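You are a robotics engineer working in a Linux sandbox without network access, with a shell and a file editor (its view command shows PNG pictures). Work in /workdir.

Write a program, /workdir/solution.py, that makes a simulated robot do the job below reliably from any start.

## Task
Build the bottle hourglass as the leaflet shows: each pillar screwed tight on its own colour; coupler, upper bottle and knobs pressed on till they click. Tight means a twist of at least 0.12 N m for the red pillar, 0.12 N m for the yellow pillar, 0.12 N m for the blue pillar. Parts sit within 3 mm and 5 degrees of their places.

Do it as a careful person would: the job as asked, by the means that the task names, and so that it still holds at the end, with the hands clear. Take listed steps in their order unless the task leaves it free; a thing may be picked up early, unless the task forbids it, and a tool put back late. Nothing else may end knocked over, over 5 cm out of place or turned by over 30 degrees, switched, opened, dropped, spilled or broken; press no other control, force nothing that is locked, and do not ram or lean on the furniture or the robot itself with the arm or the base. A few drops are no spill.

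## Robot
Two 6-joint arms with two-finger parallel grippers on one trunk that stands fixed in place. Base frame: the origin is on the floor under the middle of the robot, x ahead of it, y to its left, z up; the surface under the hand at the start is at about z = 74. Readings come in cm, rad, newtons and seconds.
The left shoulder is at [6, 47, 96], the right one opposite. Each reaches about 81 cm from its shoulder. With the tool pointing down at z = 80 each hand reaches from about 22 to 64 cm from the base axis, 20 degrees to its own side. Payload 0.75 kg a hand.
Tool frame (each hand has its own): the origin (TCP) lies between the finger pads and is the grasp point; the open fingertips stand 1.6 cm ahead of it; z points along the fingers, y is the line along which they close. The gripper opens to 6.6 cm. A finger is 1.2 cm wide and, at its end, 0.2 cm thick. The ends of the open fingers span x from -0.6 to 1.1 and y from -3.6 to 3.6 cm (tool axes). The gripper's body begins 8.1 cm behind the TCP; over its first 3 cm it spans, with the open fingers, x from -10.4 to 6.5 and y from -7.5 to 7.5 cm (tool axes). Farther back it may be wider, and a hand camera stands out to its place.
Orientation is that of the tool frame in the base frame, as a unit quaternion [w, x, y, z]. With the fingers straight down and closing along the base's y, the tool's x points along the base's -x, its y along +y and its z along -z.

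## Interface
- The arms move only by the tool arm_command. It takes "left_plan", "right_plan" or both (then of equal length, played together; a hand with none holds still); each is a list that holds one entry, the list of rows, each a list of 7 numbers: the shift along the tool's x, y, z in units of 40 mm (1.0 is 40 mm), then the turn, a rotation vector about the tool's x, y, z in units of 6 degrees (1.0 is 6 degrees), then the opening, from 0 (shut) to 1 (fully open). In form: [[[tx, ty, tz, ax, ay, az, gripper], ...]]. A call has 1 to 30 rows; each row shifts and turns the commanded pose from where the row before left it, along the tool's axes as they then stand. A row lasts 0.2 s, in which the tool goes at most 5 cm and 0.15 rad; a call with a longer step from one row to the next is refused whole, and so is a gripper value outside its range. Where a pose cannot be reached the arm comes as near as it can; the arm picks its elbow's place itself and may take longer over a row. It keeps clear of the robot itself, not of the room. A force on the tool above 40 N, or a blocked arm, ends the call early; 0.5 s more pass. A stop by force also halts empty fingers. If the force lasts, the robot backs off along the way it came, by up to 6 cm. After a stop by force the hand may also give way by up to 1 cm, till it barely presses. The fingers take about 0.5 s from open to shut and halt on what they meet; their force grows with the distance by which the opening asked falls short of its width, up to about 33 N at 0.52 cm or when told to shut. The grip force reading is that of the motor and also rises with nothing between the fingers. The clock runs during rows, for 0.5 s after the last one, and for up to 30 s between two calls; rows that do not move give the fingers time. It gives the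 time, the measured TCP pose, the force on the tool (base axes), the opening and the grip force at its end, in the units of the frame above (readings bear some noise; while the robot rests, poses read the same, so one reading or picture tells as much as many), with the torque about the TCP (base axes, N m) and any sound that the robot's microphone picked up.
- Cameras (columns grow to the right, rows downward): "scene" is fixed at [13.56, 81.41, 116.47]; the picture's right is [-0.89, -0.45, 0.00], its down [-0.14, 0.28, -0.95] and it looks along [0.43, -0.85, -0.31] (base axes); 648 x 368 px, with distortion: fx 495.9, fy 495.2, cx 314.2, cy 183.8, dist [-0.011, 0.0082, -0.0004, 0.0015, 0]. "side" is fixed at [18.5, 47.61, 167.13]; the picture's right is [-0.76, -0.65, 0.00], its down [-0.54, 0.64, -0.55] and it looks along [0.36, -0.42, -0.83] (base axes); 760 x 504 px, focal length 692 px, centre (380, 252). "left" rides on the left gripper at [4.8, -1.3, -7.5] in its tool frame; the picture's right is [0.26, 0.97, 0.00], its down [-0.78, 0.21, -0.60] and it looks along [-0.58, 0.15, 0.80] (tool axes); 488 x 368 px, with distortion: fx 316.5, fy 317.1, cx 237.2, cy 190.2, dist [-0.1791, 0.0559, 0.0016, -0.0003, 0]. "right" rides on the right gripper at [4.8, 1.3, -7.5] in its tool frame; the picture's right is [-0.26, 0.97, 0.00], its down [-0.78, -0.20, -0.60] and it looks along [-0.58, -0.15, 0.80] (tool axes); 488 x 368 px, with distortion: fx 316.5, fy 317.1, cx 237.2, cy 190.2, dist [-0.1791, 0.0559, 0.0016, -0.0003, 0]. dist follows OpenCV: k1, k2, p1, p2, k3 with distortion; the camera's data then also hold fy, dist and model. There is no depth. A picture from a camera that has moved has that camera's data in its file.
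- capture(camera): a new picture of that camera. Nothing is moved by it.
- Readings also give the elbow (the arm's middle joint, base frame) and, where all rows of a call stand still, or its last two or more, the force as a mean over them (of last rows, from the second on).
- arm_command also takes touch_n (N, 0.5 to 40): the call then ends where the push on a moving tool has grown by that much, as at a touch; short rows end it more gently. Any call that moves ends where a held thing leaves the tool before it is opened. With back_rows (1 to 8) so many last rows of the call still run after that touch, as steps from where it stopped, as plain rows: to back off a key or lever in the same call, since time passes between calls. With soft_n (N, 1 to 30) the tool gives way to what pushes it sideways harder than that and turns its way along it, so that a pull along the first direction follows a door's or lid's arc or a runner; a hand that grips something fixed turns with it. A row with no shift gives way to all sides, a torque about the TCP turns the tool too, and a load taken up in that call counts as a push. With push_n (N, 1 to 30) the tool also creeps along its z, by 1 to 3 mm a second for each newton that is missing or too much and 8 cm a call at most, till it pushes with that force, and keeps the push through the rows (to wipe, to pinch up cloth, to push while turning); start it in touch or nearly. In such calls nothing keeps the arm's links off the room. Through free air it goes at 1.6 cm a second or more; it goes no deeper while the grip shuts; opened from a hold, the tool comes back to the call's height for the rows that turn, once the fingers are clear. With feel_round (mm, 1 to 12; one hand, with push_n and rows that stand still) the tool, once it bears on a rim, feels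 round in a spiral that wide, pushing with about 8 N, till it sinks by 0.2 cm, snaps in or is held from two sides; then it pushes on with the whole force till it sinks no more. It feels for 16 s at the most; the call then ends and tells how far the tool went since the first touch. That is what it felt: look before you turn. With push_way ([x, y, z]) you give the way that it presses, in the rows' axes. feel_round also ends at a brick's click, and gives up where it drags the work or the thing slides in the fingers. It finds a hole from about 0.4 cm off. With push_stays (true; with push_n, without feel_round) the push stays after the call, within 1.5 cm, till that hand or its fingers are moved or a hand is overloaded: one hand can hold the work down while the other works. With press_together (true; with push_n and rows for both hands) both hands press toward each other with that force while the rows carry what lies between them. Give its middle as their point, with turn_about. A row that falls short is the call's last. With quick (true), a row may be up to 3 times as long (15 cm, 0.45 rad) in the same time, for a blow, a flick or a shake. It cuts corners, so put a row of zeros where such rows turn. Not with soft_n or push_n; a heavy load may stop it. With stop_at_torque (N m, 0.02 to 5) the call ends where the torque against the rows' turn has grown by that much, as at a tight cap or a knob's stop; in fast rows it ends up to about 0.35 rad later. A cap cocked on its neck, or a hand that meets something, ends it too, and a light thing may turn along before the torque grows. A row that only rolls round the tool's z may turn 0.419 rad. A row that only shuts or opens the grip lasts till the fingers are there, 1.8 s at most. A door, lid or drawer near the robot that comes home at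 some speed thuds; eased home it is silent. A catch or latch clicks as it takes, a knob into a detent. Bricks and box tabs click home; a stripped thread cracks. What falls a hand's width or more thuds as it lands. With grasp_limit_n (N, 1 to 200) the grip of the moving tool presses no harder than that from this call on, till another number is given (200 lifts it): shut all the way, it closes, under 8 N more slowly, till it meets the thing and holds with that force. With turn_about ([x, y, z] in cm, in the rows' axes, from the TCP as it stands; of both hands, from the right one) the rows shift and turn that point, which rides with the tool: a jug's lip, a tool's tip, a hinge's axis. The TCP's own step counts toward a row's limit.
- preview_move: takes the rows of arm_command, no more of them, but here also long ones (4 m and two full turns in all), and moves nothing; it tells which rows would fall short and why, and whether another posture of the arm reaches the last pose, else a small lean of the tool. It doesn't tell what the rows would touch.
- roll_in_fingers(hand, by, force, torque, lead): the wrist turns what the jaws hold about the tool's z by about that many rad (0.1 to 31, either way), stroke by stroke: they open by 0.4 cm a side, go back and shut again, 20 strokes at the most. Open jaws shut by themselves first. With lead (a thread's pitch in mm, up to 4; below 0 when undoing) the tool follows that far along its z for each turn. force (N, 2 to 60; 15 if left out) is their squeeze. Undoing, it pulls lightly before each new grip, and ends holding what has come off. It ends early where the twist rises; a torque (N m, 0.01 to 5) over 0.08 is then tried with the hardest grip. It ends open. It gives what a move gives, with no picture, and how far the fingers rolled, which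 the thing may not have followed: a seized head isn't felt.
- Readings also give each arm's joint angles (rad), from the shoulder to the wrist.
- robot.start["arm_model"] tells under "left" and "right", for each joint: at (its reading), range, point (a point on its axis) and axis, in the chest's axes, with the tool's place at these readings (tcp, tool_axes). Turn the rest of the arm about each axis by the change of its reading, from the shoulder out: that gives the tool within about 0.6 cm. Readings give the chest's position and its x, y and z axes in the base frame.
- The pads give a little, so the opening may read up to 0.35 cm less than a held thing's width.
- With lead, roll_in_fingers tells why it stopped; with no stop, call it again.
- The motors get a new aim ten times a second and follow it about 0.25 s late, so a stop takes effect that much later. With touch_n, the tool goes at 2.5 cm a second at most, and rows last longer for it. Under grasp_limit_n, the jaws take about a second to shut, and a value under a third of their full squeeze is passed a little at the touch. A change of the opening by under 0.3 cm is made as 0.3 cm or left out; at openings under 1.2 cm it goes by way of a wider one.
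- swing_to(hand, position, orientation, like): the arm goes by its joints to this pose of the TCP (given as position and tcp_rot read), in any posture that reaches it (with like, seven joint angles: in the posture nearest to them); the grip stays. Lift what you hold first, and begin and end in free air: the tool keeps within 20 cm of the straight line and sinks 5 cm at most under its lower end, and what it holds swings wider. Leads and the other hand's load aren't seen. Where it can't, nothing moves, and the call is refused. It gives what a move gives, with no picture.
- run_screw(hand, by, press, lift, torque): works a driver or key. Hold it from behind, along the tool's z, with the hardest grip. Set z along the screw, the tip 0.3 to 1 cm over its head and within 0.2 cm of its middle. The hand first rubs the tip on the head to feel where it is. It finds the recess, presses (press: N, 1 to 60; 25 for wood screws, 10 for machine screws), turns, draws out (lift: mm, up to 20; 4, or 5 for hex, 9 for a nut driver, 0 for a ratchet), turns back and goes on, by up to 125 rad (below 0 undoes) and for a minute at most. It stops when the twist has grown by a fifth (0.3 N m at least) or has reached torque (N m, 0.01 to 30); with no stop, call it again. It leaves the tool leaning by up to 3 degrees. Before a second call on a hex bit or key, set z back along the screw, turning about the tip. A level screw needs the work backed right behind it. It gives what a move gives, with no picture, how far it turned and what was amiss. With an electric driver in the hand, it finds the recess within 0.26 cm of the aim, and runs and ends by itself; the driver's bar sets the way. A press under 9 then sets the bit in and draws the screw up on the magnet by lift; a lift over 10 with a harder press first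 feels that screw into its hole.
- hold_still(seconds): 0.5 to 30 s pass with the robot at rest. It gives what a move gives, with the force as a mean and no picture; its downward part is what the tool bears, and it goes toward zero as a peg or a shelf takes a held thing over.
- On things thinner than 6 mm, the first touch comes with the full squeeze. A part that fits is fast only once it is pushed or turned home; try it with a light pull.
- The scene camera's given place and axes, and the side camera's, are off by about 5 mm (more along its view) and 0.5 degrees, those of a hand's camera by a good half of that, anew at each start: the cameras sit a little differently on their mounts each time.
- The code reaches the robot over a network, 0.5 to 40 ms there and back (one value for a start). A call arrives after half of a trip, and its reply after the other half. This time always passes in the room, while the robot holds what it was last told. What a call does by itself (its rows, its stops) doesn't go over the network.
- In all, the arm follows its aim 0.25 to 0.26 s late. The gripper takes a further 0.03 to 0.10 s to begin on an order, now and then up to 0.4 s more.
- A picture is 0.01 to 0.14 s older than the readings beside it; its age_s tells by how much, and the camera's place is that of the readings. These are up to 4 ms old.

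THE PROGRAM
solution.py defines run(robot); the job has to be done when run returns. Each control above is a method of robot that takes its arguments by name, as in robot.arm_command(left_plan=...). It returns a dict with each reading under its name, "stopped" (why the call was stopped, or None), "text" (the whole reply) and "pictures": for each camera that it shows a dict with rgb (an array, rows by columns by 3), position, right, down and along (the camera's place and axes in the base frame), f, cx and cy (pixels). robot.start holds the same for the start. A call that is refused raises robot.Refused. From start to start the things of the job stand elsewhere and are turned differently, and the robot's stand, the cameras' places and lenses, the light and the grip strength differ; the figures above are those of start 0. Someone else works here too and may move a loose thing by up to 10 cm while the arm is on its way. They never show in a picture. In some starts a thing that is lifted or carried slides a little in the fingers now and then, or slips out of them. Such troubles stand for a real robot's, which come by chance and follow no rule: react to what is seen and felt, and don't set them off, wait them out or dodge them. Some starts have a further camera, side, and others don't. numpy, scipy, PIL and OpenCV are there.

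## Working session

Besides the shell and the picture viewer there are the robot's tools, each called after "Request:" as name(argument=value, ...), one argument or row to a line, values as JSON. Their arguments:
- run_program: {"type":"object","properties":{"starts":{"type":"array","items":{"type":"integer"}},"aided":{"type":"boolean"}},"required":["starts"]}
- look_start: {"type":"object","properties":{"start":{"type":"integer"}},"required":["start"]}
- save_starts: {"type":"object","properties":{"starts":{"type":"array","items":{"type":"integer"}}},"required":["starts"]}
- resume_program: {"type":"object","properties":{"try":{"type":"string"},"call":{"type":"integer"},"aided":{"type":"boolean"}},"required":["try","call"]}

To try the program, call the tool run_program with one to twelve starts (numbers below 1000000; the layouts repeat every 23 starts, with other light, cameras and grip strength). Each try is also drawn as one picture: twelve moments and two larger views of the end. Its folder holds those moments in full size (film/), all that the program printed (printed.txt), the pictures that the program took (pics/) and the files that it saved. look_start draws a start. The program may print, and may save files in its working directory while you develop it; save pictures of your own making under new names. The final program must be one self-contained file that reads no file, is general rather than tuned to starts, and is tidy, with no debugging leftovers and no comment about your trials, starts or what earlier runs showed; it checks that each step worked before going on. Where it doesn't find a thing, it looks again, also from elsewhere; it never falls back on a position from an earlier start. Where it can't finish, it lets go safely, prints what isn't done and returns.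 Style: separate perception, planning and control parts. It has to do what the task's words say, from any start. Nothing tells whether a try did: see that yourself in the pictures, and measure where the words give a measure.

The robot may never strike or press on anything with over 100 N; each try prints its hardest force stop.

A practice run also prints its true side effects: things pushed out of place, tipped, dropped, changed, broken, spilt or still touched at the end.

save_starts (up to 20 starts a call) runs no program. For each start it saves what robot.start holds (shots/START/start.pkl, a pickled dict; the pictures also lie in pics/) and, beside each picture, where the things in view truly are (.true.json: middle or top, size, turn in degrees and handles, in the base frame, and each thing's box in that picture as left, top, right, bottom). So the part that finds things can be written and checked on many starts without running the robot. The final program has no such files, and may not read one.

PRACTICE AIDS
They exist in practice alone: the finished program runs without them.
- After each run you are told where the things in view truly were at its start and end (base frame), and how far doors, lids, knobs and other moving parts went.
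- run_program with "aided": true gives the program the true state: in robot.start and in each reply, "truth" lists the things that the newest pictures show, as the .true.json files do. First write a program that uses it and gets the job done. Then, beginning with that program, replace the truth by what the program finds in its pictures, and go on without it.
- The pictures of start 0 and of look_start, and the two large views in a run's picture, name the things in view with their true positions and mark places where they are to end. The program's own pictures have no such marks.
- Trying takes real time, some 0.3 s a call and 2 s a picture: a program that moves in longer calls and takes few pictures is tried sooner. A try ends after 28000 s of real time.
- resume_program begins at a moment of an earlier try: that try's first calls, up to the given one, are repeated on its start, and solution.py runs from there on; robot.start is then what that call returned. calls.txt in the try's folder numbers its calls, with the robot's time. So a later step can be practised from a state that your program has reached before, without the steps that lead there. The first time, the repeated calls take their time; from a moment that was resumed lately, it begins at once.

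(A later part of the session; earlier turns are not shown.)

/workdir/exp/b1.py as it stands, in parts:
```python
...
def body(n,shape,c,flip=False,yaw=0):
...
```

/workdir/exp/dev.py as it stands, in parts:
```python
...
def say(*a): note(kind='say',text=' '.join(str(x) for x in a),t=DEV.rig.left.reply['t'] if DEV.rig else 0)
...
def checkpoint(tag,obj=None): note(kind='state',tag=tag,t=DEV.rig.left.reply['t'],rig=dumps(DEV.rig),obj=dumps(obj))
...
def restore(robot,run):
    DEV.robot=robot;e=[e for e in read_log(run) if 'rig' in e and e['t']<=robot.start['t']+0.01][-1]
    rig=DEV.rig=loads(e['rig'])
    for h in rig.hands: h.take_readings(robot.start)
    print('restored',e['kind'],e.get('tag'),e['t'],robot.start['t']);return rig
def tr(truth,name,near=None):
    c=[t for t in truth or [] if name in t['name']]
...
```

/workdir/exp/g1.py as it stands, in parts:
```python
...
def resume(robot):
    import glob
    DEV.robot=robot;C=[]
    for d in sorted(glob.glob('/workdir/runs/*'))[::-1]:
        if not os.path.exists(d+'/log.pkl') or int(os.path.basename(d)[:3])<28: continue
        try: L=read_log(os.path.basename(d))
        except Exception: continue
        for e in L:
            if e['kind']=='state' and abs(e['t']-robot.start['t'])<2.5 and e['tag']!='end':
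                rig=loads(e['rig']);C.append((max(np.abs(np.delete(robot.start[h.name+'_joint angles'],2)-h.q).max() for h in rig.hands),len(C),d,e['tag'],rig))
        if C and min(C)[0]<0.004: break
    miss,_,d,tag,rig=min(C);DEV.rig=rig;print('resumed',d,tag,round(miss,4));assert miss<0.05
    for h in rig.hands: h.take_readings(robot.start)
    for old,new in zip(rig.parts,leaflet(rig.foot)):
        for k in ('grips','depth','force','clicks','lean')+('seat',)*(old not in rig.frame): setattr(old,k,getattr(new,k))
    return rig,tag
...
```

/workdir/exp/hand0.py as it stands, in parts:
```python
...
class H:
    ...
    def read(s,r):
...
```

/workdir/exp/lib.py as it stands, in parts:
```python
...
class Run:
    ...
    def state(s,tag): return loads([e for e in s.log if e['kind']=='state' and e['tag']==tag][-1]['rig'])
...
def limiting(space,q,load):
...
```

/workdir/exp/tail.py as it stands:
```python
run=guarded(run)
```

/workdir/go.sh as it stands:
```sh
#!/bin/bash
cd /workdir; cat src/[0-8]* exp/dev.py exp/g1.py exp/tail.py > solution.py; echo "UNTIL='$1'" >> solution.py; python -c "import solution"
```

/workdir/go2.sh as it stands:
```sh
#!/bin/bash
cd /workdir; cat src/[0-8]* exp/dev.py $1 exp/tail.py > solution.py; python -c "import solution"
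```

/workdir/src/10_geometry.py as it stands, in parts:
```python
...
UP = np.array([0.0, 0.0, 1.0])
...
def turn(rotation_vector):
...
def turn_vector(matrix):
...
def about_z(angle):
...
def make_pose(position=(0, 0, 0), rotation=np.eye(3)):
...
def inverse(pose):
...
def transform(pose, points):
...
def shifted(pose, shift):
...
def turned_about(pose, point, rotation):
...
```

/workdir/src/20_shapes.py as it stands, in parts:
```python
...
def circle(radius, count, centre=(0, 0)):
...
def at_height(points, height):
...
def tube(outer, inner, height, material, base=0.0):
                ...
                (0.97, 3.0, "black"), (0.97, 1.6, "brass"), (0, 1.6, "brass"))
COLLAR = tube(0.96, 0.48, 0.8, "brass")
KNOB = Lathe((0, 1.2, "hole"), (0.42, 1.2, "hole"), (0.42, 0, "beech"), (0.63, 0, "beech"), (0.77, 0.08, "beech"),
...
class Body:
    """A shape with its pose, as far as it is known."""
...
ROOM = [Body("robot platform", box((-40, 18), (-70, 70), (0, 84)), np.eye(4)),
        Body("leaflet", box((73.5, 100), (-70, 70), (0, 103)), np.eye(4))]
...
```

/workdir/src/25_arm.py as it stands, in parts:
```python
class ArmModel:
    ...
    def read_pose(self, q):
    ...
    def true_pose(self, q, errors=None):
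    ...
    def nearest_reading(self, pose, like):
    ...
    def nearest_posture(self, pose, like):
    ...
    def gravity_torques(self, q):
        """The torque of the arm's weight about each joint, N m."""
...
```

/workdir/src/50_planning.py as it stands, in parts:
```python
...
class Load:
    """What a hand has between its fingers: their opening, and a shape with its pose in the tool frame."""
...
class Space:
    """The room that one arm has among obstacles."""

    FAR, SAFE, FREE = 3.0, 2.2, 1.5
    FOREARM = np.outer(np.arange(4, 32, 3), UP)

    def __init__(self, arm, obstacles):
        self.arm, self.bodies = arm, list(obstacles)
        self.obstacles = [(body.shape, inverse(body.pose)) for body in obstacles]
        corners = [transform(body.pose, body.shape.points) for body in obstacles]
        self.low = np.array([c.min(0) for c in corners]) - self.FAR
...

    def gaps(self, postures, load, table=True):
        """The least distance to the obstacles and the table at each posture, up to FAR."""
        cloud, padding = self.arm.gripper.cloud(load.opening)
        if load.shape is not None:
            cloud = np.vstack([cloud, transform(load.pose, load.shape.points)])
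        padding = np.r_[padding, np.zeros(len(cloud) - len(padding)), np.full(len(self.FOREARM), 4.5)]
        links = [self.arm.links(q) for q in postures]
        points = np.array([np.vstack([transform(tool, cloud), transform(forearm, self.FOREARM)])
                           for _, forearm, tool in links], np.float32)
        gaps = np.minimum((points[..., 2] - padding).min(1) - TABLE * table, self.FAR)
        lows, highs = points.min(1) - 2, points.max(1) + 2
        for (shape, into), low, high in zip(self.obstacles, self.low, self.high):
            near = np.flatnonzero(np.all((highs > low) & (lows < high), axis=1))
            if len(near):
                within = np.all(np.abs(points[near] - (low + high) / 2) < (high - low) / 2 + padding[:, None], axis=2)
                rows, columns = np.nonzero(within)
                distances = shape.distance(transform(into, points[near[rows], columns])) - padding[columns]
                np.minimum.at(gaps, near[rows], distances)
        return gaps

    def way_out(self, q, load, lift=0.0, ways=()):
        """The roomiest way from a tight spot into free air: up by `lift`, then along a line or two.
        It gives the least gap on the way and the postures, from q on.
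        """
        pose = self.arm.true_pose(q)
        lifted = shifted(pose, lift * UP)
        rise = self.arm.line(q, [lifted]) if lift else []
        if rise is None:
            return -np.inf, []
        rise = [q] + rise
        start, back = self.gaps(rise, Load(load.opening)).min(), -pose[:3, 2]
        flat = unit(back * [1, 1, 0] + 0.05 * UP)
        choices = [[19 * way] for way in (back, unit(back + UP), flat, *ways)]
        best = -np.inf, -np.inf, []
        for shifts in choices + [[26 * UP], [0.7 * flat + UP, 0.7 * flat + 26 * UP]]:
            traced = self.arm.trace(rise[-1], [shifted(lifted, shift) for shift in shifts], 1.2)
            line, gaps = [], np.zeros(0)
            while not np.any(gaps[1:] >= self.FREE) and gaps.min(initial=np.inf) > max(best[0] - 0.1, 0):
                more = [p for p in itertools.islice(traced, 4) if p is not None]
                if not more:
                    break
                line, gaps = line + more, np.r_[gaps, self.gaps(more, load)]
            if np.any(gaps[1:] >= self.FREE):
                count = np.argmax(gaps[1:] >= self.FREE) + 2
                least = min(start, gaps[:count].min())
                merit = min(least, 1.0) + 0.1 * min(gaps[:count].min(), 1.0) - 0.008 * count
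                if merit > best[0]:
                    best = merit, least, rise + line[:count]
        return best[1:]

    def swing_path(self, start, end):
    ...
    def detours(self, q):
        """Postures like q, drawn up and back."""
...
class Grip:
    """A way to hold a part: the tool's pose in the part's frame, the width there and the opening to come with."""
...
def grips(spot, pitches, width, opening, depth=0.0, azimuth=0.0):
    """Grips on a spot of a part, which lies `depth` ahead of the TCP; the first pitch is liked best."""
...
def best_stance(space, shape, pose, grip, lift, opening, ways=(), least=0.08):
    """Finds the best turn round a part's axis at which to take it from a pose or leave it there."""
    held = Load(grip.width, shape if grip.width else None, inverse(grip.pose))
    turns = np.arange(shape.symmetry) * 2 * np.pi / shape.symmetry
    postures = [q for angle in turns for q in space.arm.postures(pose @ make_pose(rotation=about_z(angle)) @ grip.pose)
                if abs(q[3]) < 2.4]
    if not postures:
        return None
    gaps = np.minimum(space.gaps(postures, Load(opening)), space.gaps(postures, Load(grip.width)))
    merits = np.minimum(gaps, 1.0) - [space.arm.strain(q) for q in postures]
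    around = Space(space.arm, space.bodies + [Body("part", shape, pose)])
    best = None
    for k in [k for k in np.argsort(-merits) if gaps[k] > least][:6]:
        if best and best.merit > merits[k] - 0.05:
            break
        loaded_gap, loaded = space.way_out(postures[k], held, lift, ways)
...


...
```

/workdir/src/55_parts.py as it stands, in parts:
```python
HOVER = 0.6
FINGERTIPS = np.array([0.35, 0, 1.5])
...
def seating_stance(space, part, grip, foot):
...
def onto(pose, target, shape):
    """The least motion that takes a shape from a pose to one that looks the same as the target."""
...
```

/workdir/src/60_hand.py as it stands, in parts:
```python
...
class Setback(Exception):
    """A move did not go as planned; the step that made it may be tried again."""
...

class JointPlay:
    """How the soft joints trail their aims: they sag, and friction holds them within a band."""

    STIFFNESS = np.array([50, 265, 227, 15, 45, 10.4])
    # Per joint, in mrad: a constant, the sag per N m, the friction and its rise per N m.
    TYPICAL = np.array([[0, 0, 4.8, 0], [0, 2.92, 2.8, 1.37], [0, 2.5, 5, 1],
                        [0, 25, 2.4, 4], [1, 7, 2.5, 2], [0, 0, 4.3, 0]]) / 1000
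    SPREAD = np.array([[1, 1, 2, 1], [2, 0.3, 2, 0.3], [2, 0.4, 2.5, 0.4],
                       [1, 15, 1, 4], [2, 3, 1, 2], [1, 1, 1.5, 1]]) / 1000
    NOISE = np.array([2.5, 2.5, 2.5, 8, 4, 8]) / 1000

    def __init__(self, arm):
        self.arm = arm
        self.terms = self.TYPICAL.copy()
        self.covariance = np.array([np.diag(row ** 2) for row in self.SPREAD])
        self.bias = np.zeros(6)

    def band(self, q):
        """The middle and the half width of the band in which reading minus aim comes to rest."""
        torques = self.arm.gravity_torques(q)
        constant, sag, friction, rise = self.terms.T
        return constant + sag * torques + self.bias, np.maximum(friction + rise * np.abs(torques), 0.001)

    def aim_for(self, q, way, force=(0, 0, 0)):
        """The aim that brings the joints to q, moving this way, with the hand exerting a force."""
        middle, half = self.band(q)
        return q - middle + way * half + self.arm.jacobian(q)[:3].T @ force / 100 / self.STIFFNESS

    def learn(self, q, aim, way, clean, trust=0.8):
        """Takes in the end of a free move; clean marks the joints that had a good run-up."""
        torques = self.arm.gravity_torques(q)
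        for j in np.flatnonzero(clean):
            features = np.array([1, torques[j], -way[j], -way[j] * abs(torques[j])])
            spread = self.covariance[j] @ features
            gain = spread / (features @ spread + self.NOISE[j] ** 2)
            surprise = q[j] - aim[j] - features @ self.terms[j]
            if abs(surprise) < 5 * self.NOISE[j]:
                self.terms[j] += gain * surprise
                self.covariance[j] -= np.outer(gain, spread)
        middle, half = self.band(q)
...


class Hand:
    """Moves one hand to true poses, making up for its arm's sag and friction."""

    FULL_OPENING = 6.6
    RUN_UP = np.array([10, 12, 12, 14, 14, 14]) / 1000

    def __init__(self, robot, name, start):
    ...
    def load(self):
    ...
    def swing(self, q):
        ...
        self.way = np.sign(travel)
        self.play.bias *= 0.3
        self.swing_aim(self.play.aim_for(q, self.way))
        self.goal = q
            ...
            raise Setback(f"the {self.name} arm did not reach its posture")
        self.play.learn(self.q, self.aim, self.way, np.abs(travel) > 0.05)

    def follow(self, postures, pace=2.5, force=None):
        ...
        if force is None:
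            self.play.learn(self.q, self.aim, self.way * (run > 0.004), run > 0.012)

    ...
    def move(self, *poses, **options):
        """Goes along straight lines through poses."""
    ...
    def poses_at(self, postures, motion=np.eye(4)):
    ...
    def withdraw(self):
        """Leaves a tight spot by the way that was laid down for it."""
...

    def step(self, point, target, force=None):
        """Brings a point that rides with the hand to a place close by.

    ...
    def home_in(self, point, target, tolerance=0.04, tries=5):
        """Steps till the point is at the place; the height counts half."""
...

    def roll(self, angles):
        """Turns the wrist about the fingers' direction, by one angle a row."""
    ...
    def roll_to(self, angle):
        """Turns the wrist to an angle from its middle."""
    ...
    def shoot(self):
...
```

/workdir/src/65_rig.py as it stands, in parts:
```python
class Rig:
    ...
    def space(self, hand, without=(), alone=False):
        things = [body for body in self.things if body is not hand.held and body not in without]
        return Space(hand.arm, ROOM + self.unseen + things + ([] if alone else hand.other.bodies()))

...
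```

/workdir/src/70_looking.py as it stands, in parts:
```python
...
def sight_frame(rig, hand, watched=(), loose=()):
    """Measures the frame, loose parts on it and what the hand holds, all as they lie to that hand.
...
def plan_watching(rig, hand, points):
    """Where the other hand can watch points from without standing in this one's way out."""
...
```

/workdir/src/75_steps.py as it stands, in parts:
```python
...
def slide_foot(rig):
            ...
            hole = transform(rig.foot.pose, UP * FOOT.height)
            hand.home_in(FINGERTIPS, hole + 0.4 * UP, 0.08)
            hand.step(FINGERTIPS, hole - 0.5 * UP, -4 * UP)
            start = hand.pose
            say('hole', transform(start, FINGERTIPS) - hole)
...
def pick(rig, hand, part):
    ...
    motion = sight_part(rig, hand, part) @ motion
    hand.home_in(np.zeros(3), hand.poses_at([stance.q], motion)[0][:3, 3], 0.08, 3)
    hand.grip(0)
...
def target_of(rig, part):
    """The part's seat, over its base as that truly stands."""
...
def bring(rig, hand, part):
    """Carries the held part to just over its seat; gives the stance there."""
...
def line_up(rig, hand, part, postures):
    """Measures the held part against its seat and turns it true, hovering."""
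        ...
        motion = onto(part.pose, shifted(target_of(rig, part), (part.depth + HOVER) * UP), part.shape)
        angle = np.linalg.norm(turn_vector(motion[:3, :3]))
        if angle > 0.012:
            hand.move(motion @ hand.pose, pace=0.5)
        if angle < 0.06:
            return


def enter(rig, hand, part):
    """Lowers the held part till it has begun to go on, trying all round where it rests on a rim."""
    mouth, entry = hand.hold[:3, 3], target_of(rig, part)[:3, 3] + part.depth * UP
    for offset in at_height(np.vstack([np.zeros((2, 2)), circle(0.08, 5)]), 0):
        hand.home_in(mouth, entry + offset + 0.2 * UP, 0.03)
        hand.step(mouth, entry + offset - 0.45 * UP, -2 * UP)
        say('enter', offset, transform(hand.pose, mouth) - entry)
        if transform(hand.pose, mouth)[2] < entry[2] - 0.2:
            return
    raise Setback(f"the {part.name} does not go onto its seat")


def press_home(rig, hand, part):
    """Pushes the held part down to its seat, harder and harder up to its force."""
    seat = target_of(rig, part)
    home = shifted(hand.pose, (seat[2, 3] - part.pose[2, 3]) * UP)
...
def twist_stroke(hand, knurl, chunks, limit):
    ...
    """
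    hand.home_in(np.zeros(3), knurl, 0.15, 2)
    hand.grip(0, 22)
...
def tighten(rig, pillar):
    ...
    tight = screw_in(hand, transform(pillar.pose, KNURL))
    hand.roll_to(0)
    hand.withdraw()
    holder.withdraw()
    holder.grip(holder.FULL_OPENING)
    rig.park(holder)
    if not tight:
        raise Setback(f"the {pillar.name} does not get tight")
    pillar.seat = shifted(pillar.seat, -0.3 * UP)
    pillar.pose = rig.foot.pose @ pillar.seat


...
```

```bash
cd /workdir; cat > exp/h1.py <<'EOF'
def run_in(self, pose, point):
    jacobian = self.arm.jacobian(self.arm.nearest_posture(pose, self.q))
    jacobian[:3] += np.cross(jacobian[3:].T, transform(pose, point) - pose[:3, 3]).T
    turns = np.array(list(itertools.product(*[np.linspace(-limit, limit, 7) for limit in (0.03, 0.03, 0.06)])))
    travels = np.c_[np.tile(-UP, (len(turns), 1)), turns] @ np.linalg.inv(jacobian).T * HOVER
    doubts = np.linalg.norm(jacobian[:2], axis=0) * 0.004 * np.exp(-np.abs(travels) / 0.006)
    k=np.argmin(np.sum(doubts ** 2, axis=1) + turns ** 2 @ [0.4, 0.4, 0.1])
    return turns[k],travels[k]
def run(robot):
    rig,tag=resume(robot);part=rig.parts[2];hand=rig.left
    stance = bring(rig, hand, part)
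    rim = transform(part.pose, part.shape.points[part.shape.points[:, 2] < 1.1])
    postures = plan_watching(rig, hand, np.vstack([rim, rim - 0.4 * UP]))
    line_up(rig, hand, part, postures)
    checkpoint('lined up')
    mouth=hand.hold[:3,3];base=onto(part.pose, shifted(target_of(rig, part), (part.depth + 0.8) * UP), part.shape)@hand.pose
    rng=np.random.default_rng(0)
    sent=[];pa=hand.play_aims
    def spy(aims,**o): sent.append(list(aims));pa(aims,**o)
    hand.play_aims=spy
    for k in range(12):
        pace=(0.5,0.25,1.0)[k%3]
        pose=shifted(turned_about(base,transform(base,mouth),about_z(rng.uniform(-.04,.04))),np.r_[rng.uniform(-.2,.2,2),0]);goal=transform(pose,mouth)
        w,tv=run_in(hand,pose,mouth)
        at=lambda d:shifted(turned_about(pose,goal,turn(w*d)),-d*UP)
        del sent[:]
        hand.move(at(-HOVER));e0=transform(hand.pose,mouth)-goal-HOVER*UP
        hand.goal=hand.q
        hand.move(at(-0.4),at(0),pace=pace);e=[transform(hand.pose,mouth)-goal];dq=hand.q-hand.goal
        S=[list(s) for s in sent];shift=np.zeros(3)
        for g in (1,0.5):
            shift=shift-g*e[-1]
            for s in S: pa([hand.arm.nearest_reading(shifted(hand.arm.read_pose(a),shift),a) for a in s])
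            e.append(transform(hand.pose,mouth)-goal)
        hand.goal=hand.q
        say(pace,len(S[1]),(tv*1000).round(0),'e0',(e0*10).round(1),'dq',(dq*1000).round(0),'e',*[(x*10).round(1) for x in e])
    del hand.play_aims
EOF
./go2.sh exp/h1.py
```

```text
(no output)
```

Request:
resume_program(
  try="037_start0",
  call=357,
  aided=true,
)

```text
start 0: the program crashed; ended at 429 s after 0 calls; force stops 0; side effects: hourglass blue is still touched; picture: runs/039_start0/film.png
truly, at the start (base frame, cm): hourglass foot middle [48.5, -2.0, 75.1], turned -175.0 degrees; brass collar middle [55.7, 34.2, 75.0], turned -33.0 degrees; brass collar middle [52.1, 29.6, 75.0], turned 156.0 degrees; brass collar middle [59.3, 28.3, 75.0], turned 40.0 degrees; three-armed yoke middle [51.6, 18.5, 76.0], turned 90.0 degrees; cork cup middle [56.2, -39.0, 75.7], turned 158.0 degrees; cork cup middle [44.2, -34.7, 75.7], turned -88.0 degrees; sand-filled mini bottle middle [58.0, -21.0, 79.1], turned -74.0 degrees; red pillar middle [65.0, 24.0, 86.0], turned -90.0 degrees; ball knob middle [60.5, 20.6, 75.7], turned -84.0 degrees; yellow pillar middle [65.0, 16.0, 86.0], turned -90.0 degrees; ball knob middle [39.0, 24.1, 75.1], turned 58.0 degrees; blue pillar middle [65.0, 32.0, 86.0], turned -90.0 degrees; ball knob middle [64.8, 38.4, 75.1], turned -118.0 degrees; neck coupler middle [64.7, -35.6, 76.1], turned -172.0 degrees; empty mini bottle middle [60.6, -29.7, 79.1], turned -83.0 degrees
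truly, at the end (base frame, cm): hourglass foot middle [32.5, 5.0, 75.1], turned -173.0 degrees; brass collar middle [55.7, 34.2, 75.0], turned -33.0 degrees; brass collar middle [52.1, 29.6, 75.0], turned 156.0 degrees; brass collar middle [59.3, 28.3, 75.0], turned 40.0 degrees; three-armed yoke middle [51.6, 18.5, 76.0], turned 90.0 degrees; cork cup middle [56.2, -39.0, 75.7], turned 158.0 degrees; cork cup middle [44.2, -34.7, 75.7], turned -88.0 degrees; sand-filled mini bottle middle [58.0, -21.0, 79.1], turned -74.0 degrees; red pillar middle [33.3, -0.5, 86.8], turned -120.0 degrees; ball knob middle [60.5, 20.6, 75.7], turned -84.0 degrees; yellow pillar middle [37.0, 8.4, 86.8], turned -103.0 degrees; ball knob middle [39.0, 24.1, 75.1], turned 58.0 degrees; blue pillar middle [63.1, 32.4, 90.0], turned -90.0 degrees; ball knob middle [64.8, 38.4, 75.1], turned -118.0 degrees; empty mini bottle middle [60.6, -29.7, 79.1], turned -83.0 degrees; frame parts tray middle [55.5, 24.0, 76.1], turned -90.0 degrees
Traceback (most recent call last):
  File "solution.py", line 2185, in run
    try: f(robot)
         ~^^^^^^^
  File "solution.py", line 2204, in run
    rig,tag=resume(robot);part=rig.parts[2];hand=rig.left
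            ^^^^^^
NameError: name 'resume' is not defined

Traceback (most recent call last):
  File "solution.py", line 2188, in run
    say('cpu',time.process_time());checkpoint('end')
                                   ~~~~~~~~~~^^^^^^^
  File "solution.py", line 2149, in checkpoint
    def checkpoint(tag,obj=None): note(kind='state',tag=tag,t=DEV.rig.left.reply['t'],rig=dumps(DEV.rig),obj=dumps(obj))
                                                              ^^^^^^^^^^^^
AttributeError: 'NoneType' object has no attribute 'left'
```

```bash
cd /workdir; python - <<'EOF'
s=open('exp/g1.py').read()
i=s.index('def run(robot):')
open('exp/dev.py','a').write(s[:i]); open('exp/g1.py','w').write(s[i:])
EOF
./go2.sh exp/h1.py
```

```text
(no output)
```

Request:
resume_program(
  try="037_start0",
  call=357,
)

```text
start 0: the program ran to its end; ended at 531 s after 84 calls; force stops 0; side effects: hourglass blue is still touched; picture: runs/040_start0/film.png
truly, at the start (base frame, cm): hourglass foot middle [48.5, -2.0, 75.1], turned -175.0 degrees; brass collar middle [55.7, 34.2, 75.0], turned -33.0 degrees; brass collar middle [52.1, 29.6, 75.0], turned 156.0 degrees; brass collar middle [59.3, 28.3, 75.0], turned 40.0 degrees; three-armed yoke middle [51.6, 18.5, 76.0], turned 90.0 degrees; cork cup middle [56.2, -39.0, 75.7], turned 158.0 degrees; cork cup middle [44.2, -34.7, 75.7], turned -88.0 degrees; sand-filled mini bottle middle [58.0, -21.0, 79.1], turned -74.0 degrees; red pillar middle [65.0, 24.0, 86.0], turned -90.0 degrees; ball knob middle [60.5, 20.6, 75.7], turned -84.0 degrees; yellow pillar middle [65.0, 16.0, 86.0], turned -90.0 degrees; ball knob middle [39.0, 24.1, 75.1], turned 58.0 degrees; blue pillar middle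 [65.0, 32.0, 86.0], turned -90.0 degrees; ball knob middle [64.8, 38.4, 75.1], turned -118.0 degrees; neck coupler middle [64.7, -35.6, 76.1], turned -172.0 degrees; empty mini bottle middle [60.6, -29.7, 79.1], turned -83.0 degrees
truly, at the end (base frame, cm): hourglass foot middle [32.5, 5.0, 75.1], turned -173.0 degrees; brass collar middle [55.7, 34.2, 75.0], turned -33.0 degrees; brass collar middle [52.1, 29.6, 75.0], turned 156.0 degrees; brass collar middle [59.3, 28.3, 75.0], turned 40.0 degrees; three-armed yoke middle [51.6, 18.5, 76.0], turned 90.0 degrees; cork cup middle [56.2, -39.0, 75.7], turned 158.0 degrees; cork cup middle [44.2, -34.7, 75.7], turned -88.0 degrees; sand-filled mini bottle middle [58.0, -21.0, 79.1], turned -74.0 degrees; red pillar middle [33.3, -0.5, 86.8], turned -120.0 degrees; ball knob middle [60.5, 20.6, 75.7], turned -84.0 degrees; yellow pillar middle [37.0, 8.4, 86.8], turned -103.0 degrees; ball knob middle [39.0, 24.1, 75.1], turned 58.0 degrees; blue pillar middle [27.4, 7.2, 88.4], turned -130.0 degrees; ball knob middle [64.8, 38.4, 75.1], turned -118.0 degrees; empty mini bottle middle [60.6, -29.7, 79.1], turned -83.0 degrees; frame parts tray middle [55.5, 24.0, 76.1], turned -90.0 degrees
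resumed /workdir/runs/037_start0 picked blue pillar 0.0013
```

```bash
cd /workdir; python tools/says.py '040_*'
```

```text
== 040_start0
 446 # lined up (call 12, pic 3)
 453 0.5 5 [ 23. 26. 16. 83. -56. -60.] e0 [ 0.1 -1.1 0.3] dq [-7. -3. 3. -7. -2. 5.] e [1.6 1.8 0.5] [-1.3 -1. -0.3] [-0.3 0.6 0.6]
 462 0.25 9 [ 18. 25. 15. 80. -48. -58.] e0 [-0.6 -0.3 -0.7] dq [ -7. -0. 0. -14. -2. 3.] e [1.4 0.8 0.2] [-0.9 -0.1 -0.1] [-0.4 0. -0.3]
 468 1.0 3 [ 22. 26. 16. 84. -56. -61.] e0 [-1.1 0.7 0.2] dq [ 2. 1. -1. 2. 1. 0.] e [-0.9 -0.4 -0.4] [-0.3 -1.9 0.4] [0.8 0.9 0.2]
 475 0.5 5 [ 23. 27. 15. 80. -58. -56.] e0 [ 1.2 0.3 -0.1] dq [-1. -2. -2. -8. 9. 6.] e [-0.6 0.3 -0.3] [-0.4 -0.3 0.7] [-0.2 0.6 0.2]
 483 0.25 8 [ 17. 29. 17. 68. -64. -42.] e0 [-0.8 -1.2 -0.5] dq [-5. -0. 2. -8. -8. 7.] e [ 1. -0.2 0.8] [-0.9 -0.2 -1.8] [ 0.2 0.8 -0.4]
 489 1.0 3 [ 18. 25. 15. 79. -49. -56.] e0 [-0.6 0.6 0.3] dq [ -4. 0. -4. -14. 6. 8.] e [ 0.8 -0.1 0.1] [-0.3 0.4 -1.1] [0.3 0.9 0.1]
 496 0.5 5 [ 19. 25. 14. 77. -50. -54.] e0 [ 0.6 0.7 -0.5] dq [-0. -0. 0. -5. 0. 2.] e [-0.5 0.1 -0.2] [-0.7 0.8 -0.1] [-0.2 0.4 0.4]
 505 0.25 9 [ 18. 25. 15. 79. -49. -56.] e0 [-0.3 0.5 1.2] dq [-1. 4. 1. -3. -5. -4.] e [-0. 0.2 -1.3] [ 0.6 -0.8 1.1] [ 0.6 -0.8 0.9]
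 511 1.0 3 [ 23. 27. 16. 84. -56. -60.] e0 [ 0.6 -0.5 0.9] dq [ 1. 2. -2. 1. -0. -4.] e [ 0.3 -0.6 -0.1] [-0.7 1.1 -0.4] [-0.3 0.3 -0.5]
 517 0.5 4 [ 17. 28. 17. 68. -64. -41.] e0 [-1.6 1.3 -1.3] dq [-3. 1. -5. -7. 3. 2.] e [ 1.2 -0.8 0.4] [-0.7 0.3 -0.4] [-0.7 0.2 0.2]
 526 0.25 8 [ 23. 27. 16. 83. -56. -59.] e0 [-0.6 1.2 -0.9] dq [ 1. -1. -2. -2. 2. 6.] e [-0.4 -1.2 0.9] [-0.1 0.6 -0.3] [-0.4 0.3 -0.3]
 531 1.0 3 [ 23. 27. 16. 82. -56. -59.] e0 [0.2 0.8 0.1] dq [ 1. 1. 2. -0. -5. -3.] e [-0.7 0. -0.3] [-0. -0.4 0.1] [-0.1 -0.4 0.5]
 531 cpu 3.529194938
 531 # end (call 84, pic 3)
```

```bash
cd /workdir
python - <<'EOF'
import re
s=open('src/60_hand.py').read()
a=s.index('class JointPlay:');b=s.index('class Hand:')
s=s[:a]+'''class JointPlay:
    """How the soft joints trail their aims: they sag, and friction holds them within a band."""

    STIFFNESS = np.array([50, 265, 227, 15, 45, 10.4])
    # Per joint, in mrad: a constant, the sag per N m, the friction and its rise per N m; then a
    # further constant and friction that hold only round the present posture.
    TYPICAL = np.array([[0, 0, 4.8, 0, 0, 0], [0, 2.92, 2.8, 1.37, 0, 0], [0, 2.5, 5, 1, 0, 0],
                        [0, 25, 2.4, 4, 0, 0], [1, 7, 2.5, 2, 0, 0], [0, 0, 4.3, 0, 0, 0]]) / 1000
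    SPREAD = np.array([[1, 1, 2, 1, 1, 1.5], [2, 0.3, 2, 0.3, 2, 1.5], [2, 0.4, 2.5, 0.4, 2, 1.5],
                       [1, 15, 1, 4, 5, 3], [2, 3, 1, 2, 3, 2], [1, 1, 1.5, 1, 2, 2]]) / 1000
    NOISE = np.array([1.5, 1.8, 2, 5, 4, 5]) / 1000

    def __init__(self, arm):
        self.arm = arm
        self.terms = self.TYPICAL.copy()
        self.covariance = np.array([np.diag(row ** 2) for row in self.SPREAD])

    def features(self, q, way):
        torques, ones = self.arm.gravity_torques(q), np.ones(6)
        return np.c_[ones, torques, -way, -way * np.abs(torques), ones, -way]

    def aim_for(self, q, way, force=(0, 0, 0)):
        """The aim that brings the joints to q, moving this way, with the hand exerting a force."""
        lag = np.sum(self.features(q, way) * self.terms, axis=1)
        return q - lag + self.arm.jacobian(q)[:3].T @ force / 100 / self.STIFFNESS

    def learn(self, q, aim, runs):
        """Takes in the end of a free move, with the signed lengths of the joints' last runs."""
        kept = np.r_[np.ones(4), np.full(2, 0.97 * np.exp(-np.abs(runs).max()))]
        self.terms *= kept
        for j, features in enumerate(self.features(q, np.sign(runs))):
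            covariance = self.covariance[j] * np.outer(kept, kept) + np.diag((1 - kept ** 2) * self.SPREAD[j] ** 2)
            surprise, spread = q[j] - aim[j] - features @ self.terms[j], covariance @ features
            noise = self.NOISE[j] ** 2 + (0.008 * np.exp(-abs(runs[j]) / 0.005)) ** 2 + (surprise / 4) ** 2
            self.terms[j] += spread * surprise / (features @ spread + noise)
            self.covariance[j] = covariance - np.outer(spread, spread) / (features @ spread + noise)


'''+s[b:]
s=s.replace('''    RUN_UP = np.array([10, 12, 12, 14, 14, 14]) / 1000
''','')
s=s.replace('''        self.play.bias *= 0.3
''','').replace('self.play.learn(self.q, self.aim, self.way, np.abs(travel) > 0.05)','self.play.learn(self.q, self.aim, travel)')
s=s.replace('self.play.learn(self.q, self.aim, self.way * (run > 0.004), run > 0.012)','self.play.learn(self.q, self.aim, self.way * run)')
a=s.index('    def step(self');b=s.index('    def roll(self')
s=s[:a]+'''    def home_in(self, pose, tolerance):
        """Corrects the hand's place, if need be twice."""
        for _ in range(2):
            if np.linalg.norm((self.pose - pose)[:3, 3]) > tolerance:
                self.goal = self.q
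                self.move(pose, pace=0.6)

    def land(self, pose, point, depth, force=(0, 0, 0)):
        """Brings a point that rides with the hand straight down through its place at a pose, and on by a depth.

        A joint that barely moves sticks, so the hand turns a little about that point to keep them all running.
        """
        spot, jacobian = transform(pose, point), self.arm.jacobian(self.q)
        jacobian[:3] += np.cross(jacobian[3:].T, transform(self.pose, point) - self.pose[:3, 3]).T
        turns = np.array(list(itertools.product(*np.outer([0.03, 0.03, 0.06], np.linspace(-1, 1, 7)))))
        runs = np.c_[np.tile(-UP, (len(turns), 1)), turns] @ np.linalg.inv(jacobian).T * HOVER
        doubts = np.linalg.norm(jacobian[:2], axis=0) * 0.004 * np.exp(-np.abs(runs) / 0.006)
        twist = turns[np.argmin(np.sum(doubts ** 2, axis=1) + turns ** 2 @ [0.8, 0.8, 0.2])]
        poses = [shifted(turned_about(pose, spot, turn(twist * min(drop, 0.2))), -drop * UP) for drop in (-HOVER, -0.4, 0, depth)]
        self.goal = self.q
        self.move(poses[0], pace=0.8)
        self.goal = self.q
        self.move(*poses[1:], pace=0.5, force=np.array(force))

'''+s[b:]
open('src/60_hand.py','w').write(s)

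s=open('src/75_steps.py').read()
s=s.replace('''            hand.home_in(FINGERTIPS, hole + 0.4 * UP, 0.08)
            hand.step(FINGERTIPS, hole - 0.5 * UP, -4 * UP)
''','''            hand.land(shifted(hand.pose, hole - transform(hand.pose, FINGERTIPS)), FINGERTIPS, 0.8)
''')
s=s.replace("hand.home_in(np.zeros(3), hand.poses_at([stance.q], motion)[0][:3, 3], 0.08, 3)","hand.home_in(hand.poses_at([stance.q], motion)[0], 0.1)")
s=s.replace("hand.home_in(np.zeros(3), knurl, 0.15, 2)","hand.home_in(make_pose(knurl, hand.arm.true_pose(hand.goal)[:3, :3]), 0.15)")
s=s.replace('''        angle = np.linalg.norm(turn_vector(motion[:3, :3]))
        if angle > 0.012:
            hand.move(motion @ hand.pose, pace=0.5)
        if angle < 0.06:
            return
''','''        if np.linalg.norm(turn_vector(motion[:3, :3])) < 0.06:
            return
        hand.move(motion @ hand.pose, pace=0.5)
''')
a=s.index('def enter(');b=s.index('def press_home')
s=s[:a]+'''def enter(rig, hand, part):
    """Lowers the held part till it has begun to go on; where it rests on a rim, it is set down anew."""
    entry = onto(part.pose, shifted(target_of(rig, part), part.depth * UP), part.shape) @ hand.pose
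    mouth, drift = hand.hold[:3, 3], np.zeros(3)
    for offset in at_height(np.vstack([np.zeros((4, 2)), circle(0.08, 6)]), 0):
        hand.land(shifted(entry, offset - drift), mouth, 0.45)
        miss = transform(hand.pose, mouth) - transform(entry, mouth)
        say('enter', offset, drift, miss)
        if miss[2] < -0.2:
            return
        drift += 0.5 * (miss - offset) * [1, 1, 0]
    raise Setback(f"the {part.name} does not go onto its seat")


'''+s[b:]
open('src/75_steps.py','w').write(s)

s=open('exp/dev.py').read()
s=s.replace("    for old,new in zip(rig.parts","    for h in rig.hands:\n        if h.play.terms.shape[1]==4: o=h.play;h.play=JointPlay(h.arm);h.play.terms[:,:4]=o.terms;h.play.covariance[:,:4,:4]=o.covariance\n    for old,new in zip(rig.parts")
open('exp/dev.py','w').write(s)
EOF
./go.sh 'mounted sand bottle'
```

```text
(no output)
```

Request:
resume_program(
  try="037_start0",
  call=357,
  aided=true,
)

```text
start 0: the program ran to its end; ended at 566 s after 104 calls; force stops 0; side effects: hourglass cup0 is still touched; picture: runs/041_start0/film.png
truly, at the start (base frame, cm): hourglass foot middle [48.5, -2.0, 75.1], turned -175.0 degrees; brass collar middle [55.7, 34.2, 75.0], turned -33.0 degrees; brass collar middle [52.1, 29.6, 75.0], turned 156.0 degrees; brass collar middle [59.3, 28.3, 75.0], turned 40.0 degrees; three-armed yoke middle [51.6, 18.5, 76.0], turned 90.0 degrees; cork cup middle [56.2, -39.0, 75.7], turned 158.0 degrees; cork cup middle [44.2, -34.7, 75.7], turned -88.0 degrees; sand-filled mini bottle middle [58.0, -21.0, 79.1], turned -74.0 degrees; red pillar middle [65.0, 24.0, 86.0], turned -90.0 degrees; ball knob middle [60.5, 20.6, 75.7], turned -84.0 degrees; yellow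 pillar middle [65.0, 16.0, 86.0], turned -90.0 degrees; ball knob middle [39.0, 24.1, 75.1], turned 58.0 degrees; blue pillar middle [65.0, 32.0, 86.0], turned -90.0 degrees; ball knob middle [64.8, 38.4, 75.1], turned -118.0 degrees; neck coupler middle [64.7, -35.6, 76.1], turned -172.0 degrees; empty mini bottle middle [60.6, -29.7, 79.1], turned -83.0 degrees
truly, at the end (base frame, cm): hourglass foot middle [33.0, 4.4, 75.1], turned -165.0 degrees; brass collar middle [55.7, 34.2, 75.0], turned -33.0 degrees; brass collar middle [52.1, 29.6, 75.0], turned 156.0 degrees; brass collar middle [59.3, 28.3, 75.0], turned 40.0 degrees; three-armed yoke middle [51.6, 18.5, 76.0], turned 90.0 degrees; cork cup middle [55.5, -39.4, 79.1], turned 125.0 degrees; cork cup middle [44.2, -34.7, 75.7], turned -88.0 degrees; sand-filled mini bottle middle [58.0, -21.0, 79.1], turned -74.0 degrees; red pillar middle [34.4, -1.0, 86.8], turned -112.0 degrees; ball knob middle [60.5, 20.6, 75.7], turned -84.0 degrees; yellow pillar middle [36.9, 8.4, 86.8], turned -95.0 degrees; ball knob middle [39.0, 24.1, 75.1], turned 58.0 degrees; blue pillar middle [27.5, 5.9, 86.8], turned -116.0 degrees; ball knob middle [64.8, 38.4, 75.1], turned -118.0 degrees; empty mini bottle middle [60.6, -29.7, 79.1], turned -83.0 degrees; hourglass bottles tray middle [53.2, -27.4, 76.1], turned -88.0 degrees
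resumed /workdir/runs/037_start0 picked blue pillar 0.0013
.travel(hand, stance.loaded[-1], stance.loaded + stance.empty)
    ~~~~~~~~~~^^^^^^^^^^^^^^^^^^^^^^^^^^^^^^^^^^^^^^^^^^^^^^^^^^^^^^^
  File "solution.py", line 1656, in travel
    raise NoWay(f"there is no free way for the {hand.name} hand")
<run_path>.NoWay: there is no free way for the right hand
```

```bash
cd /workdir; python tools/says.py '041_*' | grep -v 'twist 0.\(0\|1[0-3]\|1 \)'
```

```text
== 041_start0
 446 enter [0. 0. 0.] [0. 0. 0.] [-0.1 0.03 -0.41]
 447 press 2.0 [-0.07 0.02 0.03] [ 1.1 -2.8 3.4] 1.08 False
 448 press 4.0 [-0.06 0.04 0.03] [ 0.7 -2. 6. ] 1.08 False
 452 seated blue pillar 0.7302880894034686 [-0.12 0.27 0. 0.01 0. -0. ]
 452 TRUTH blue pillar (([32.5, 5.1, 75.1]), 0, -173.0) [('red pill', [0.7, -5.6, 11.7], 0, 52.0), ('yellow p', [4.5, 3.4, 11.7], 0, 69.0), ('blue pil', [-5.2, 2.1, 12.0], 0, 46.0)]
 452 # mounted blue pillar (call 21, pic 5)
 463 holder [-1.8 -2.6 21.9] [ 1.81 -1.15 2.76]
 495 twist 0.15 2.05 [-0.23 0.09 -0.03] -0.0023
 497 twist 0.14 2.05 [ 0.06 0.29 -0.1 ] -0.0083
 529 twist 0.26 2.05 [-0.09 0.07 -0.08] -0.0095
 534 twist 0.26 2.05 [ 0.16 -0.11 -0.08] -0.014
 535 twist 0.26 2.02 [ 0.13 -0.11 -0.08] -0.013
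 536 twist 0.24 2.09 [ 0.07 -0.1 -0.07] -0.015
 536 twist 0.2 2.05 [ 0.02 -0.08 -0.07] -0.013
 537 twist 0.23 2.05 [ 0.02 -0.19 -0.08] -0.013
 549 TRUTH blue pillar (([33. , 4.4, 75.1]), 0, -165.0) [('red pill', [1.4, -5.4, 11.7], 0, 53.0), ('yellow p', [3.9, 4.0, 11.7], 0, 70.0), ('blue pil', [-5.5, 1.5, 11.7], 0, 49.0)]
 549 # tight blue pillar (call 90, pic 7)
 564 # picked lower cup (call 103, pic 11)
 566 EXC Traceback (most recent call last): / File "solution.py", line 2160, in run / try: f(robot) / ~^^^^^^^ / File "solution.py", line 2201, in run / f();checkpoint(name) / ~^^ / File "solution.py", line 2198, in <lambda> / S+=[('picked '+p.name,lambda p=p:pick(rig,rig.hand_for(p),p)),('mounted '+p.name,lambda p=p:(mount(rig,p),report(rig,p.name)))] / ~~~~~^^^^^^^ / File "solution.py", line 1978, in
 566 cpu 9.896556184
 566 # end (call 104, pic 11)
```

```bash
cd /workdir; cat > exp/h2.py <<'EOF'
exec(open('/workdir/exp/lib.py').read())
R=Run('041_*');rig=R.state('end');hand=rig.right;part=rig.parts[3]
grip = Grip(inverse(hand.hold), hand.width, part.grips[0].opening)
st=seating_stance(rig.space(hand, alone=True), part, grip, rig.foot)
print(hand.width,hand.goal,hand.pose[:3,3],st.merit,st.q,len(st.loaded))
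sp=rig.space(hand)
for q in [hand.goal]+st.loaded[::2]+st.loaded[-1:]: print(q,hand.arm.true_pose(q)[:3,3],limiting(sp,q,hand.load))
print(rig.left.pose[:3,3])
for a in sp.detours(st.loaded[-1]):
    p=sp.swing_path(a,st.loaded[-1]);print(a,sp.gaps(p,hand.load))
EOF
python exp/h2.py
```

```text
0.22 [-0.03  0.55  2.09 -0.77 -0.53  0.47] [ 56.57 -41.55  81.25] 0.658102930216097 [ 0.81  1.15  0.9   1.07  1.25 -1.91] 4
[-0.03  0.55  2.09 -0.77 -0.53  0.47] [ 56.6  -41.65  81.2 ] arm 3.0
[ 0.81  1.15  0.9   1.07  1.25 -1.91] [34.45  7.03 78.44] foot -0.0
[ 0.8   1.1   0.93  1.06  1.27 -1.89] [34.66  6.75 80.41] foot 1.1
[ 0.8   1.09  0.94  1.06  1.27 -1.89] [34.88  6.48 80.93] red pillar 1.6
[ 29.92  32.93 107.86]
[ 0.8   1.09  0.94  1.06  1.27 -1.89] [1.61 1.61]
[ 0.76  0.87  1.41  1.06  1.15 -1.89] [-0.66 -0.68 -0.97 -0.76 -0.6  -0.69 -0.54 -0.36  0.18  0.66  1.14  1.61]
[ 0.68  0.66  1.87  1.06  1.03 -1.89] [ 1.73  1.81  1.89  1.93  1.99  2.05  1.73  1.03  0.35  0.47  0.24 -0.57 -0.76 -0.63 -0.63 -0.48 -0.39 -0.66 -0.6   0.06  0.52  1.08  1.61]
[ 0.8   0.99  0.95  1.06  1.31 -1.89] [1.12 1.27 1.61]
[ 0.76  0.76  1.42  1.06  1.2  -1.89] [-0.57 -0.67 -0.72 -0.66 -0.63 -0.72 -0.48 -0.45 -0.33  0.09  0.51  0.87  1.26  1.61]
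[ 0.68  0.53  1.88  1.06  1.08 -1.89] [ 3.    3.    3.    3.    3.    3.    3.    2.75  1.97  1.2   0.45 -0.3  -0.66 -0.66 -0.66 -0.63 -0.57 -0.45 -0.54 -0.6  -0.3   0.18  0.66  1.14  1.61]
[ 0.8   0.89  0.91  1.06  1.39 -1.89] [1.01 0.78 0.93 1.2  1.35 1.61]
[ 0.76  0.64  1.39  1.06  1.28 -1.89] [-1.02 -0.87 -0.96 -0.86 -0.9  -1.05 -0.72 -0.66 -0.24  0.15  0.45  0.78  1.05  1.35  1.61]
[ 0.68  0.37  1.85  1.06  1.18 -1.89] [ 3.    3.    3.    3.    3.    3.    2.73  2.13  1.53  0.81  0.12 -0.6  -0.63 -0.72 -0.63 -0.72 -0.66 -0.51 -0.48 -0.45 -0.42 -0.06  0.36  0.78  1.2   1.61]
[ 0.8   0.84  0.66  1.06  1.53 -1.89] [ 3.    2.56  1.2   0.57 -0.15 -0.18  0.42  0.69  1.08  1.61]
[ 0.76  0.52  1.23  1.06  1.41 -1.89] [ 3.    2.07  0.58 -0.12 -0.36 -0.63 -0.72 -0.42  0.03  0.52  0.6   0.9   1.2   1.27  1.45  1.61]
[ 0.68  0.21  1.72  1.06  1.32 -1.89] [ 3.    3.    3.    3.    3.    3.    2.83  2.01  1.2   0.45 -0.22 -0.84 -1.02 -0.88 -1.02 -0.94 -0.78 -0.56 -0.57 -0.42 -0.42 -0.12  0.27  0.66  1.02  1.32  1.61]
```

```bash
cd /workdir; python - <<'EOF'
s=open('src/50_planning.py').read()
s=s.replace('''    """The room that one arm has among obstacles."""
''','''    """The room that one arm has among obstacles. The cage between the pillars is no free air, but it may be entered."""
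''')
s=s.replace('''    def gaps(self, postures, load, table=True):''','''    @functools.cached_property
    def solid(self):
        return Space(self.arm, [body for body in self.bodies if body.shape is not CAGE])

    def gaps(self, postures, load, table=True):''')
s=s.replace("start, back = self.gaps(rise, Load(load.opening)).min()","start, back = self.solid.gaps(rise, Load(load.opening)).min()")
a=s.index("            line, gaps = [], np.zeros(0)");b=s.index("        return best[1:]")
s=s[:a]+'''            line, gaps, count = [], np.zeros(0), 0
            while not count and gaps.min(initial=np.inf) > max(best[0] - 0.1, 0):
                more = [p for p in itertools.islice(traced, 4) if p is not None]
                if not more:
                    break
                line, gaps = line + more, np.r_[gaps, self.solid.gaps(more, load)]
                count = next((k + 1 for k in range(max(len(line) - len(more), 1), len(line))
                              if gaps[k] >= self.FREE and self.gaps([line[k]], load)[0] >= self.FREE), 0)
            if count:
                least = min(start, gaps[:count].min())
                merit = min(least, 1.0) + 0.1 * min(gaps[:count].min(), 1.0) - 0.008 * count
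                if merit > best[0]:
                    best = merit, least, rise + line[:count]
'''+s[b:]
s=s.replace("gaps = np.minimum(space.gaps(postures, Load(opening)), space.gaps(postures, Load(grip.width)))","gaps = np.minimum(space.solid.gaps(postures, Load(opening)), space.solid.gaps(postures, Load(grip.width)))")
open('src/50_planning.py','w').write(s)
s=open('src/20_shapes.py').read()
s=s.replace('''COLLAR = tube''','''CAGE = tube(3.5, 0, 23.5, "air")
COLLAR = tube''')
open('src/20_shapes.py','w').write(s)
s=open('src/65_rig.py').read()
s=s.replace('''        return Space(hand.arm, ROOM + self.unseen + things + ([] if alone''','''        things += [Body("cage", CAGE, self.foot.pose)] * (len(self.frame) > 2)
        return Space(hand.arm, ROOM + self.unseen + things + ([] if alone''')
open('src/65_rig.py','w').write(s)
s=open('src/75_steps.py').read()
s=s.replace('''    holder.withdraw()
    holder.grip(holder.FULL_OPENING)
''','''    holder.move(holder.way_out[0], pace=0.5)
    sight_frame(rig, holder, [hand.shoot()])
    holder.withdraw()
    holder.grip(holder.FULL_OPENING)
''')
s=s.replace('''    if not tight:
        raise Setback(f"the {pillar.name} does not get tight")
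    pillar.seat = shifted(pillar.seat, -0.3 * UP)
    pillar.pose = rig.foot.pose @ pillar.seat
''','''    if not tight:
        raise Setback(f"the {pillar.name} does not get tight")
''').replace('''    hand.roll_to(0)
''','''    if tight:
        pillar.seat = shifted(pillar.seat, -0.3 * UP)
        pillar.pose = rig.foot.pose @ pillar.seat
    hand.roll_to(0)
''')
open('src/75_steps.py','w').write(s)
EOF
python exp/h2.py | head -12; ./go.sh 'mounted sand bottle'; python tools/calls.py 041_start0 22 32 | cut -c1-200
```

```text
0.22 [-0.03  0.55  2.09 -0.77 -0.53  0.47] [ 56.57 -41.55  81.25] 0.658102930216097 [ 0.81  1.15  0.9   1.07  1.25 -1.91] 22
[-0.03  0.55  2.09 -0.77 -0.53  0.47] [ 56.6  -41.65  81.2 ] arm 3.0
[ 0.81  1.15  0.9   1.07  1.25 -1.91] [34.45  7.03 78.44] cage -2.7
[ 0.8   1.1   0.93  1.06  1.27 -1.89] [34.66  6.75 80.41] cage -3.3
[ 0.8   1.06  0.94  1.05  1.28 -1.88] [34.88  6.48 82.12] cage -3.5
[ 0.8   1.02  0.95  1.04  1.3  -1.84] [34.88  6.48 84.51] cage -3.5
[ 0.8   0.98  0.95  1.03  1.32 -1.8 ] [34.88  6.48 86.89] cage -3.5
[ 0.8   0.94  0.94  1.02  1.34 -1.76] [34.88  6.48 89.27] cage -3.5
[ 0.8   0.91  0.92  1.    1.37 -1.71] [34.88  6.48 91.65] cage -3.5
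[ 0.8   0.88  0.89  0.99  1.4  -1.66] [34.88  6.48 94.03] cage -3.5
[ 0.8   0.86  0.85  0.98  1.43 -1.61] [34.88  6.48 96.41] cage -3.5
[ 0.8   0.85  0.8   0.97  1.46 -1.55] [34.88  6.48 98.79] cage -1.8
22 455 r rows [32.27 -5.8  81.55] lag [-3 10  9 -4 -3  1] F [-1 -2  2] w 0.0 
23 458 r swing [28.17 -6.58 94.37] lag [0 0 0 0 0 0] F [ 5  6 -2] w 0.0 
24 459 r swing [30.24 -0.04 82.12] lag [0 0 0 0 0 0] F [-3 -5  3] w 0.0 
25 461 r rows [31.11  2.29 78.01] lag [-6  8 14  0  9  1] F [-1 -5  5] w 0.0 
26 463 r rows [31.1   2.65 77.8 ] lag [ -2 -33 -11   3 -27  -4] F [-2 -3 22] w 0.0 
    holder [-1.8 -2.6 21.9] [ 1.81 -1.15  2.76]
27 464 l rows [25.96 10.62 91.14] lag [ 5 21  1 -2  8 -5] F [ 2 -4 -2] w 3.67 
28 467 l swing [17.52 25.79 92.9 ] lag [0 0 0 0 0 0] F [ 0  0 -4] w 3.67 
29 468 l swing [25.74 11.17 92.79] lag [0 0 0 0 0 0] F [-3  7  0] w 3.67 
30 pic 6 left
31 470 l rows [27.45  7.56 92.82] lag [ -6   4  20   5  -2 -10] F [-3  8  0] w 3.67 
32 pic 7 left
```

Request:
resume_program(
  try="041_start0",
  call=378,
  aided=true,
)

```text
start 0: the program ran to its end; ended at 570 s after 87 calls; force stops 0; side effects: hourglass cup0 is still touched; picture: runs/042_start0/film.png
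truly, at the start (base frame, cm): hourglass foot middle [48.5, -2.0, 75.1], turned -175.0 degrees; brass collar middle [55.7, 34.2, 75.0], turned -33.0 degrees; brass collar middle [52.1, 29.6, 75.0], turned 156.0 degrees; brass collar middle [59.3, 28.3, 75.0], turned 40.0 degrees; three-armed yoke middle [51.6, 18.5, 76.0], turned 90.0 degrees; cork cup middle [56.2, -39.0, 75.7], turned 158.0 degrees; cork cup middle [44.2, -34.7, 75.7], turned -88.0 degrees; sand-filled mini bottle middle [58.0, -21.0, 79.1], turned -74.0 degrees; red pillar middle [65.0, 24.0, 86.0], turned -90.0 degrees; ball knob middle [60.5, 20.6, 75.7], turned -84.0 degrees; yellow pillar middle [65.0, 16.0, 86.0], turned -90.0 degrees; ball knob middle [39.0, 24.1, 75.1], turned 58.0 degrees; blue pillar middle [65.0, 32.0, 86.0], turned -90.0 degrees; ball knob middle [64.8, 38.4, 75.1], turned -118.0 degrees; neck coupler middle [64.7, -35.6, 76.1], turned -172.0 degrees; empty mini bottle middle [60.6, -29.7, 79.1], turned -83.0 degrees
truly, at the end (base frame, cm): hourglass foot middle [32.8, 4.3, 75.1], turned -163.0 degrees; brass collar middle [55.7, 34.2, 75.0], turned -33.0 degrees; brass collar middle [52.1, 29.6, 75.0], turned 156.0 degrees; brass collar middle [59.3, 28.3, 75.0], turned 40.0 degrees; three-armed yoke middle [51.6, 18.5, 76.0], turned 90.0 degrees; cork cup middle [54.7, -39.4, 79.1], turned 149.0 degrees; cork cup middle [44.2, -34.7, 75.7], turned -88.0 degrees; sand-filled mini bottle middle [58.0, -21.0, 79.1], turned -74.0 degrees; red pillar middle [34.4, -1.0, 86.8], turned -111.0 degrees; ball knob middle [60.5, 20.6, 75.7], turned -84.0 degrees; yellow pillar middle [36.6, 8.4, 86.8], turned -94.0 degrees; ball knob middle [39.0, 24.1, 75.1], turned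 58.0 degrees; blue pillar middle [27.3, 5.6, 86.8], turned -148.0 degrees; ball knob middle [64.8, 38.4, 75.1], turned -118.0 degrees; neck coupler middle [64.7, -35.6, 76.1], turned -172.0 degrees; empty mini bottle middle [60.6, -29.7, 79.1], turned -83.0 degrees
resumed /workdir/runs/041_start0 mounted blue pillar 0.0105
", line 2110, in _logged
    try: _call(self,control,**a)
         ~~~~~^^^^^^^^^^^^^^^^^^
  File "solution.py", line 1493, in call
    raise Setback(f"the {self.name} arm refused a move: {refusal}") from refusal
<run_path>.Setback: the right arm refused a move: it found no way there; nothing moved
```

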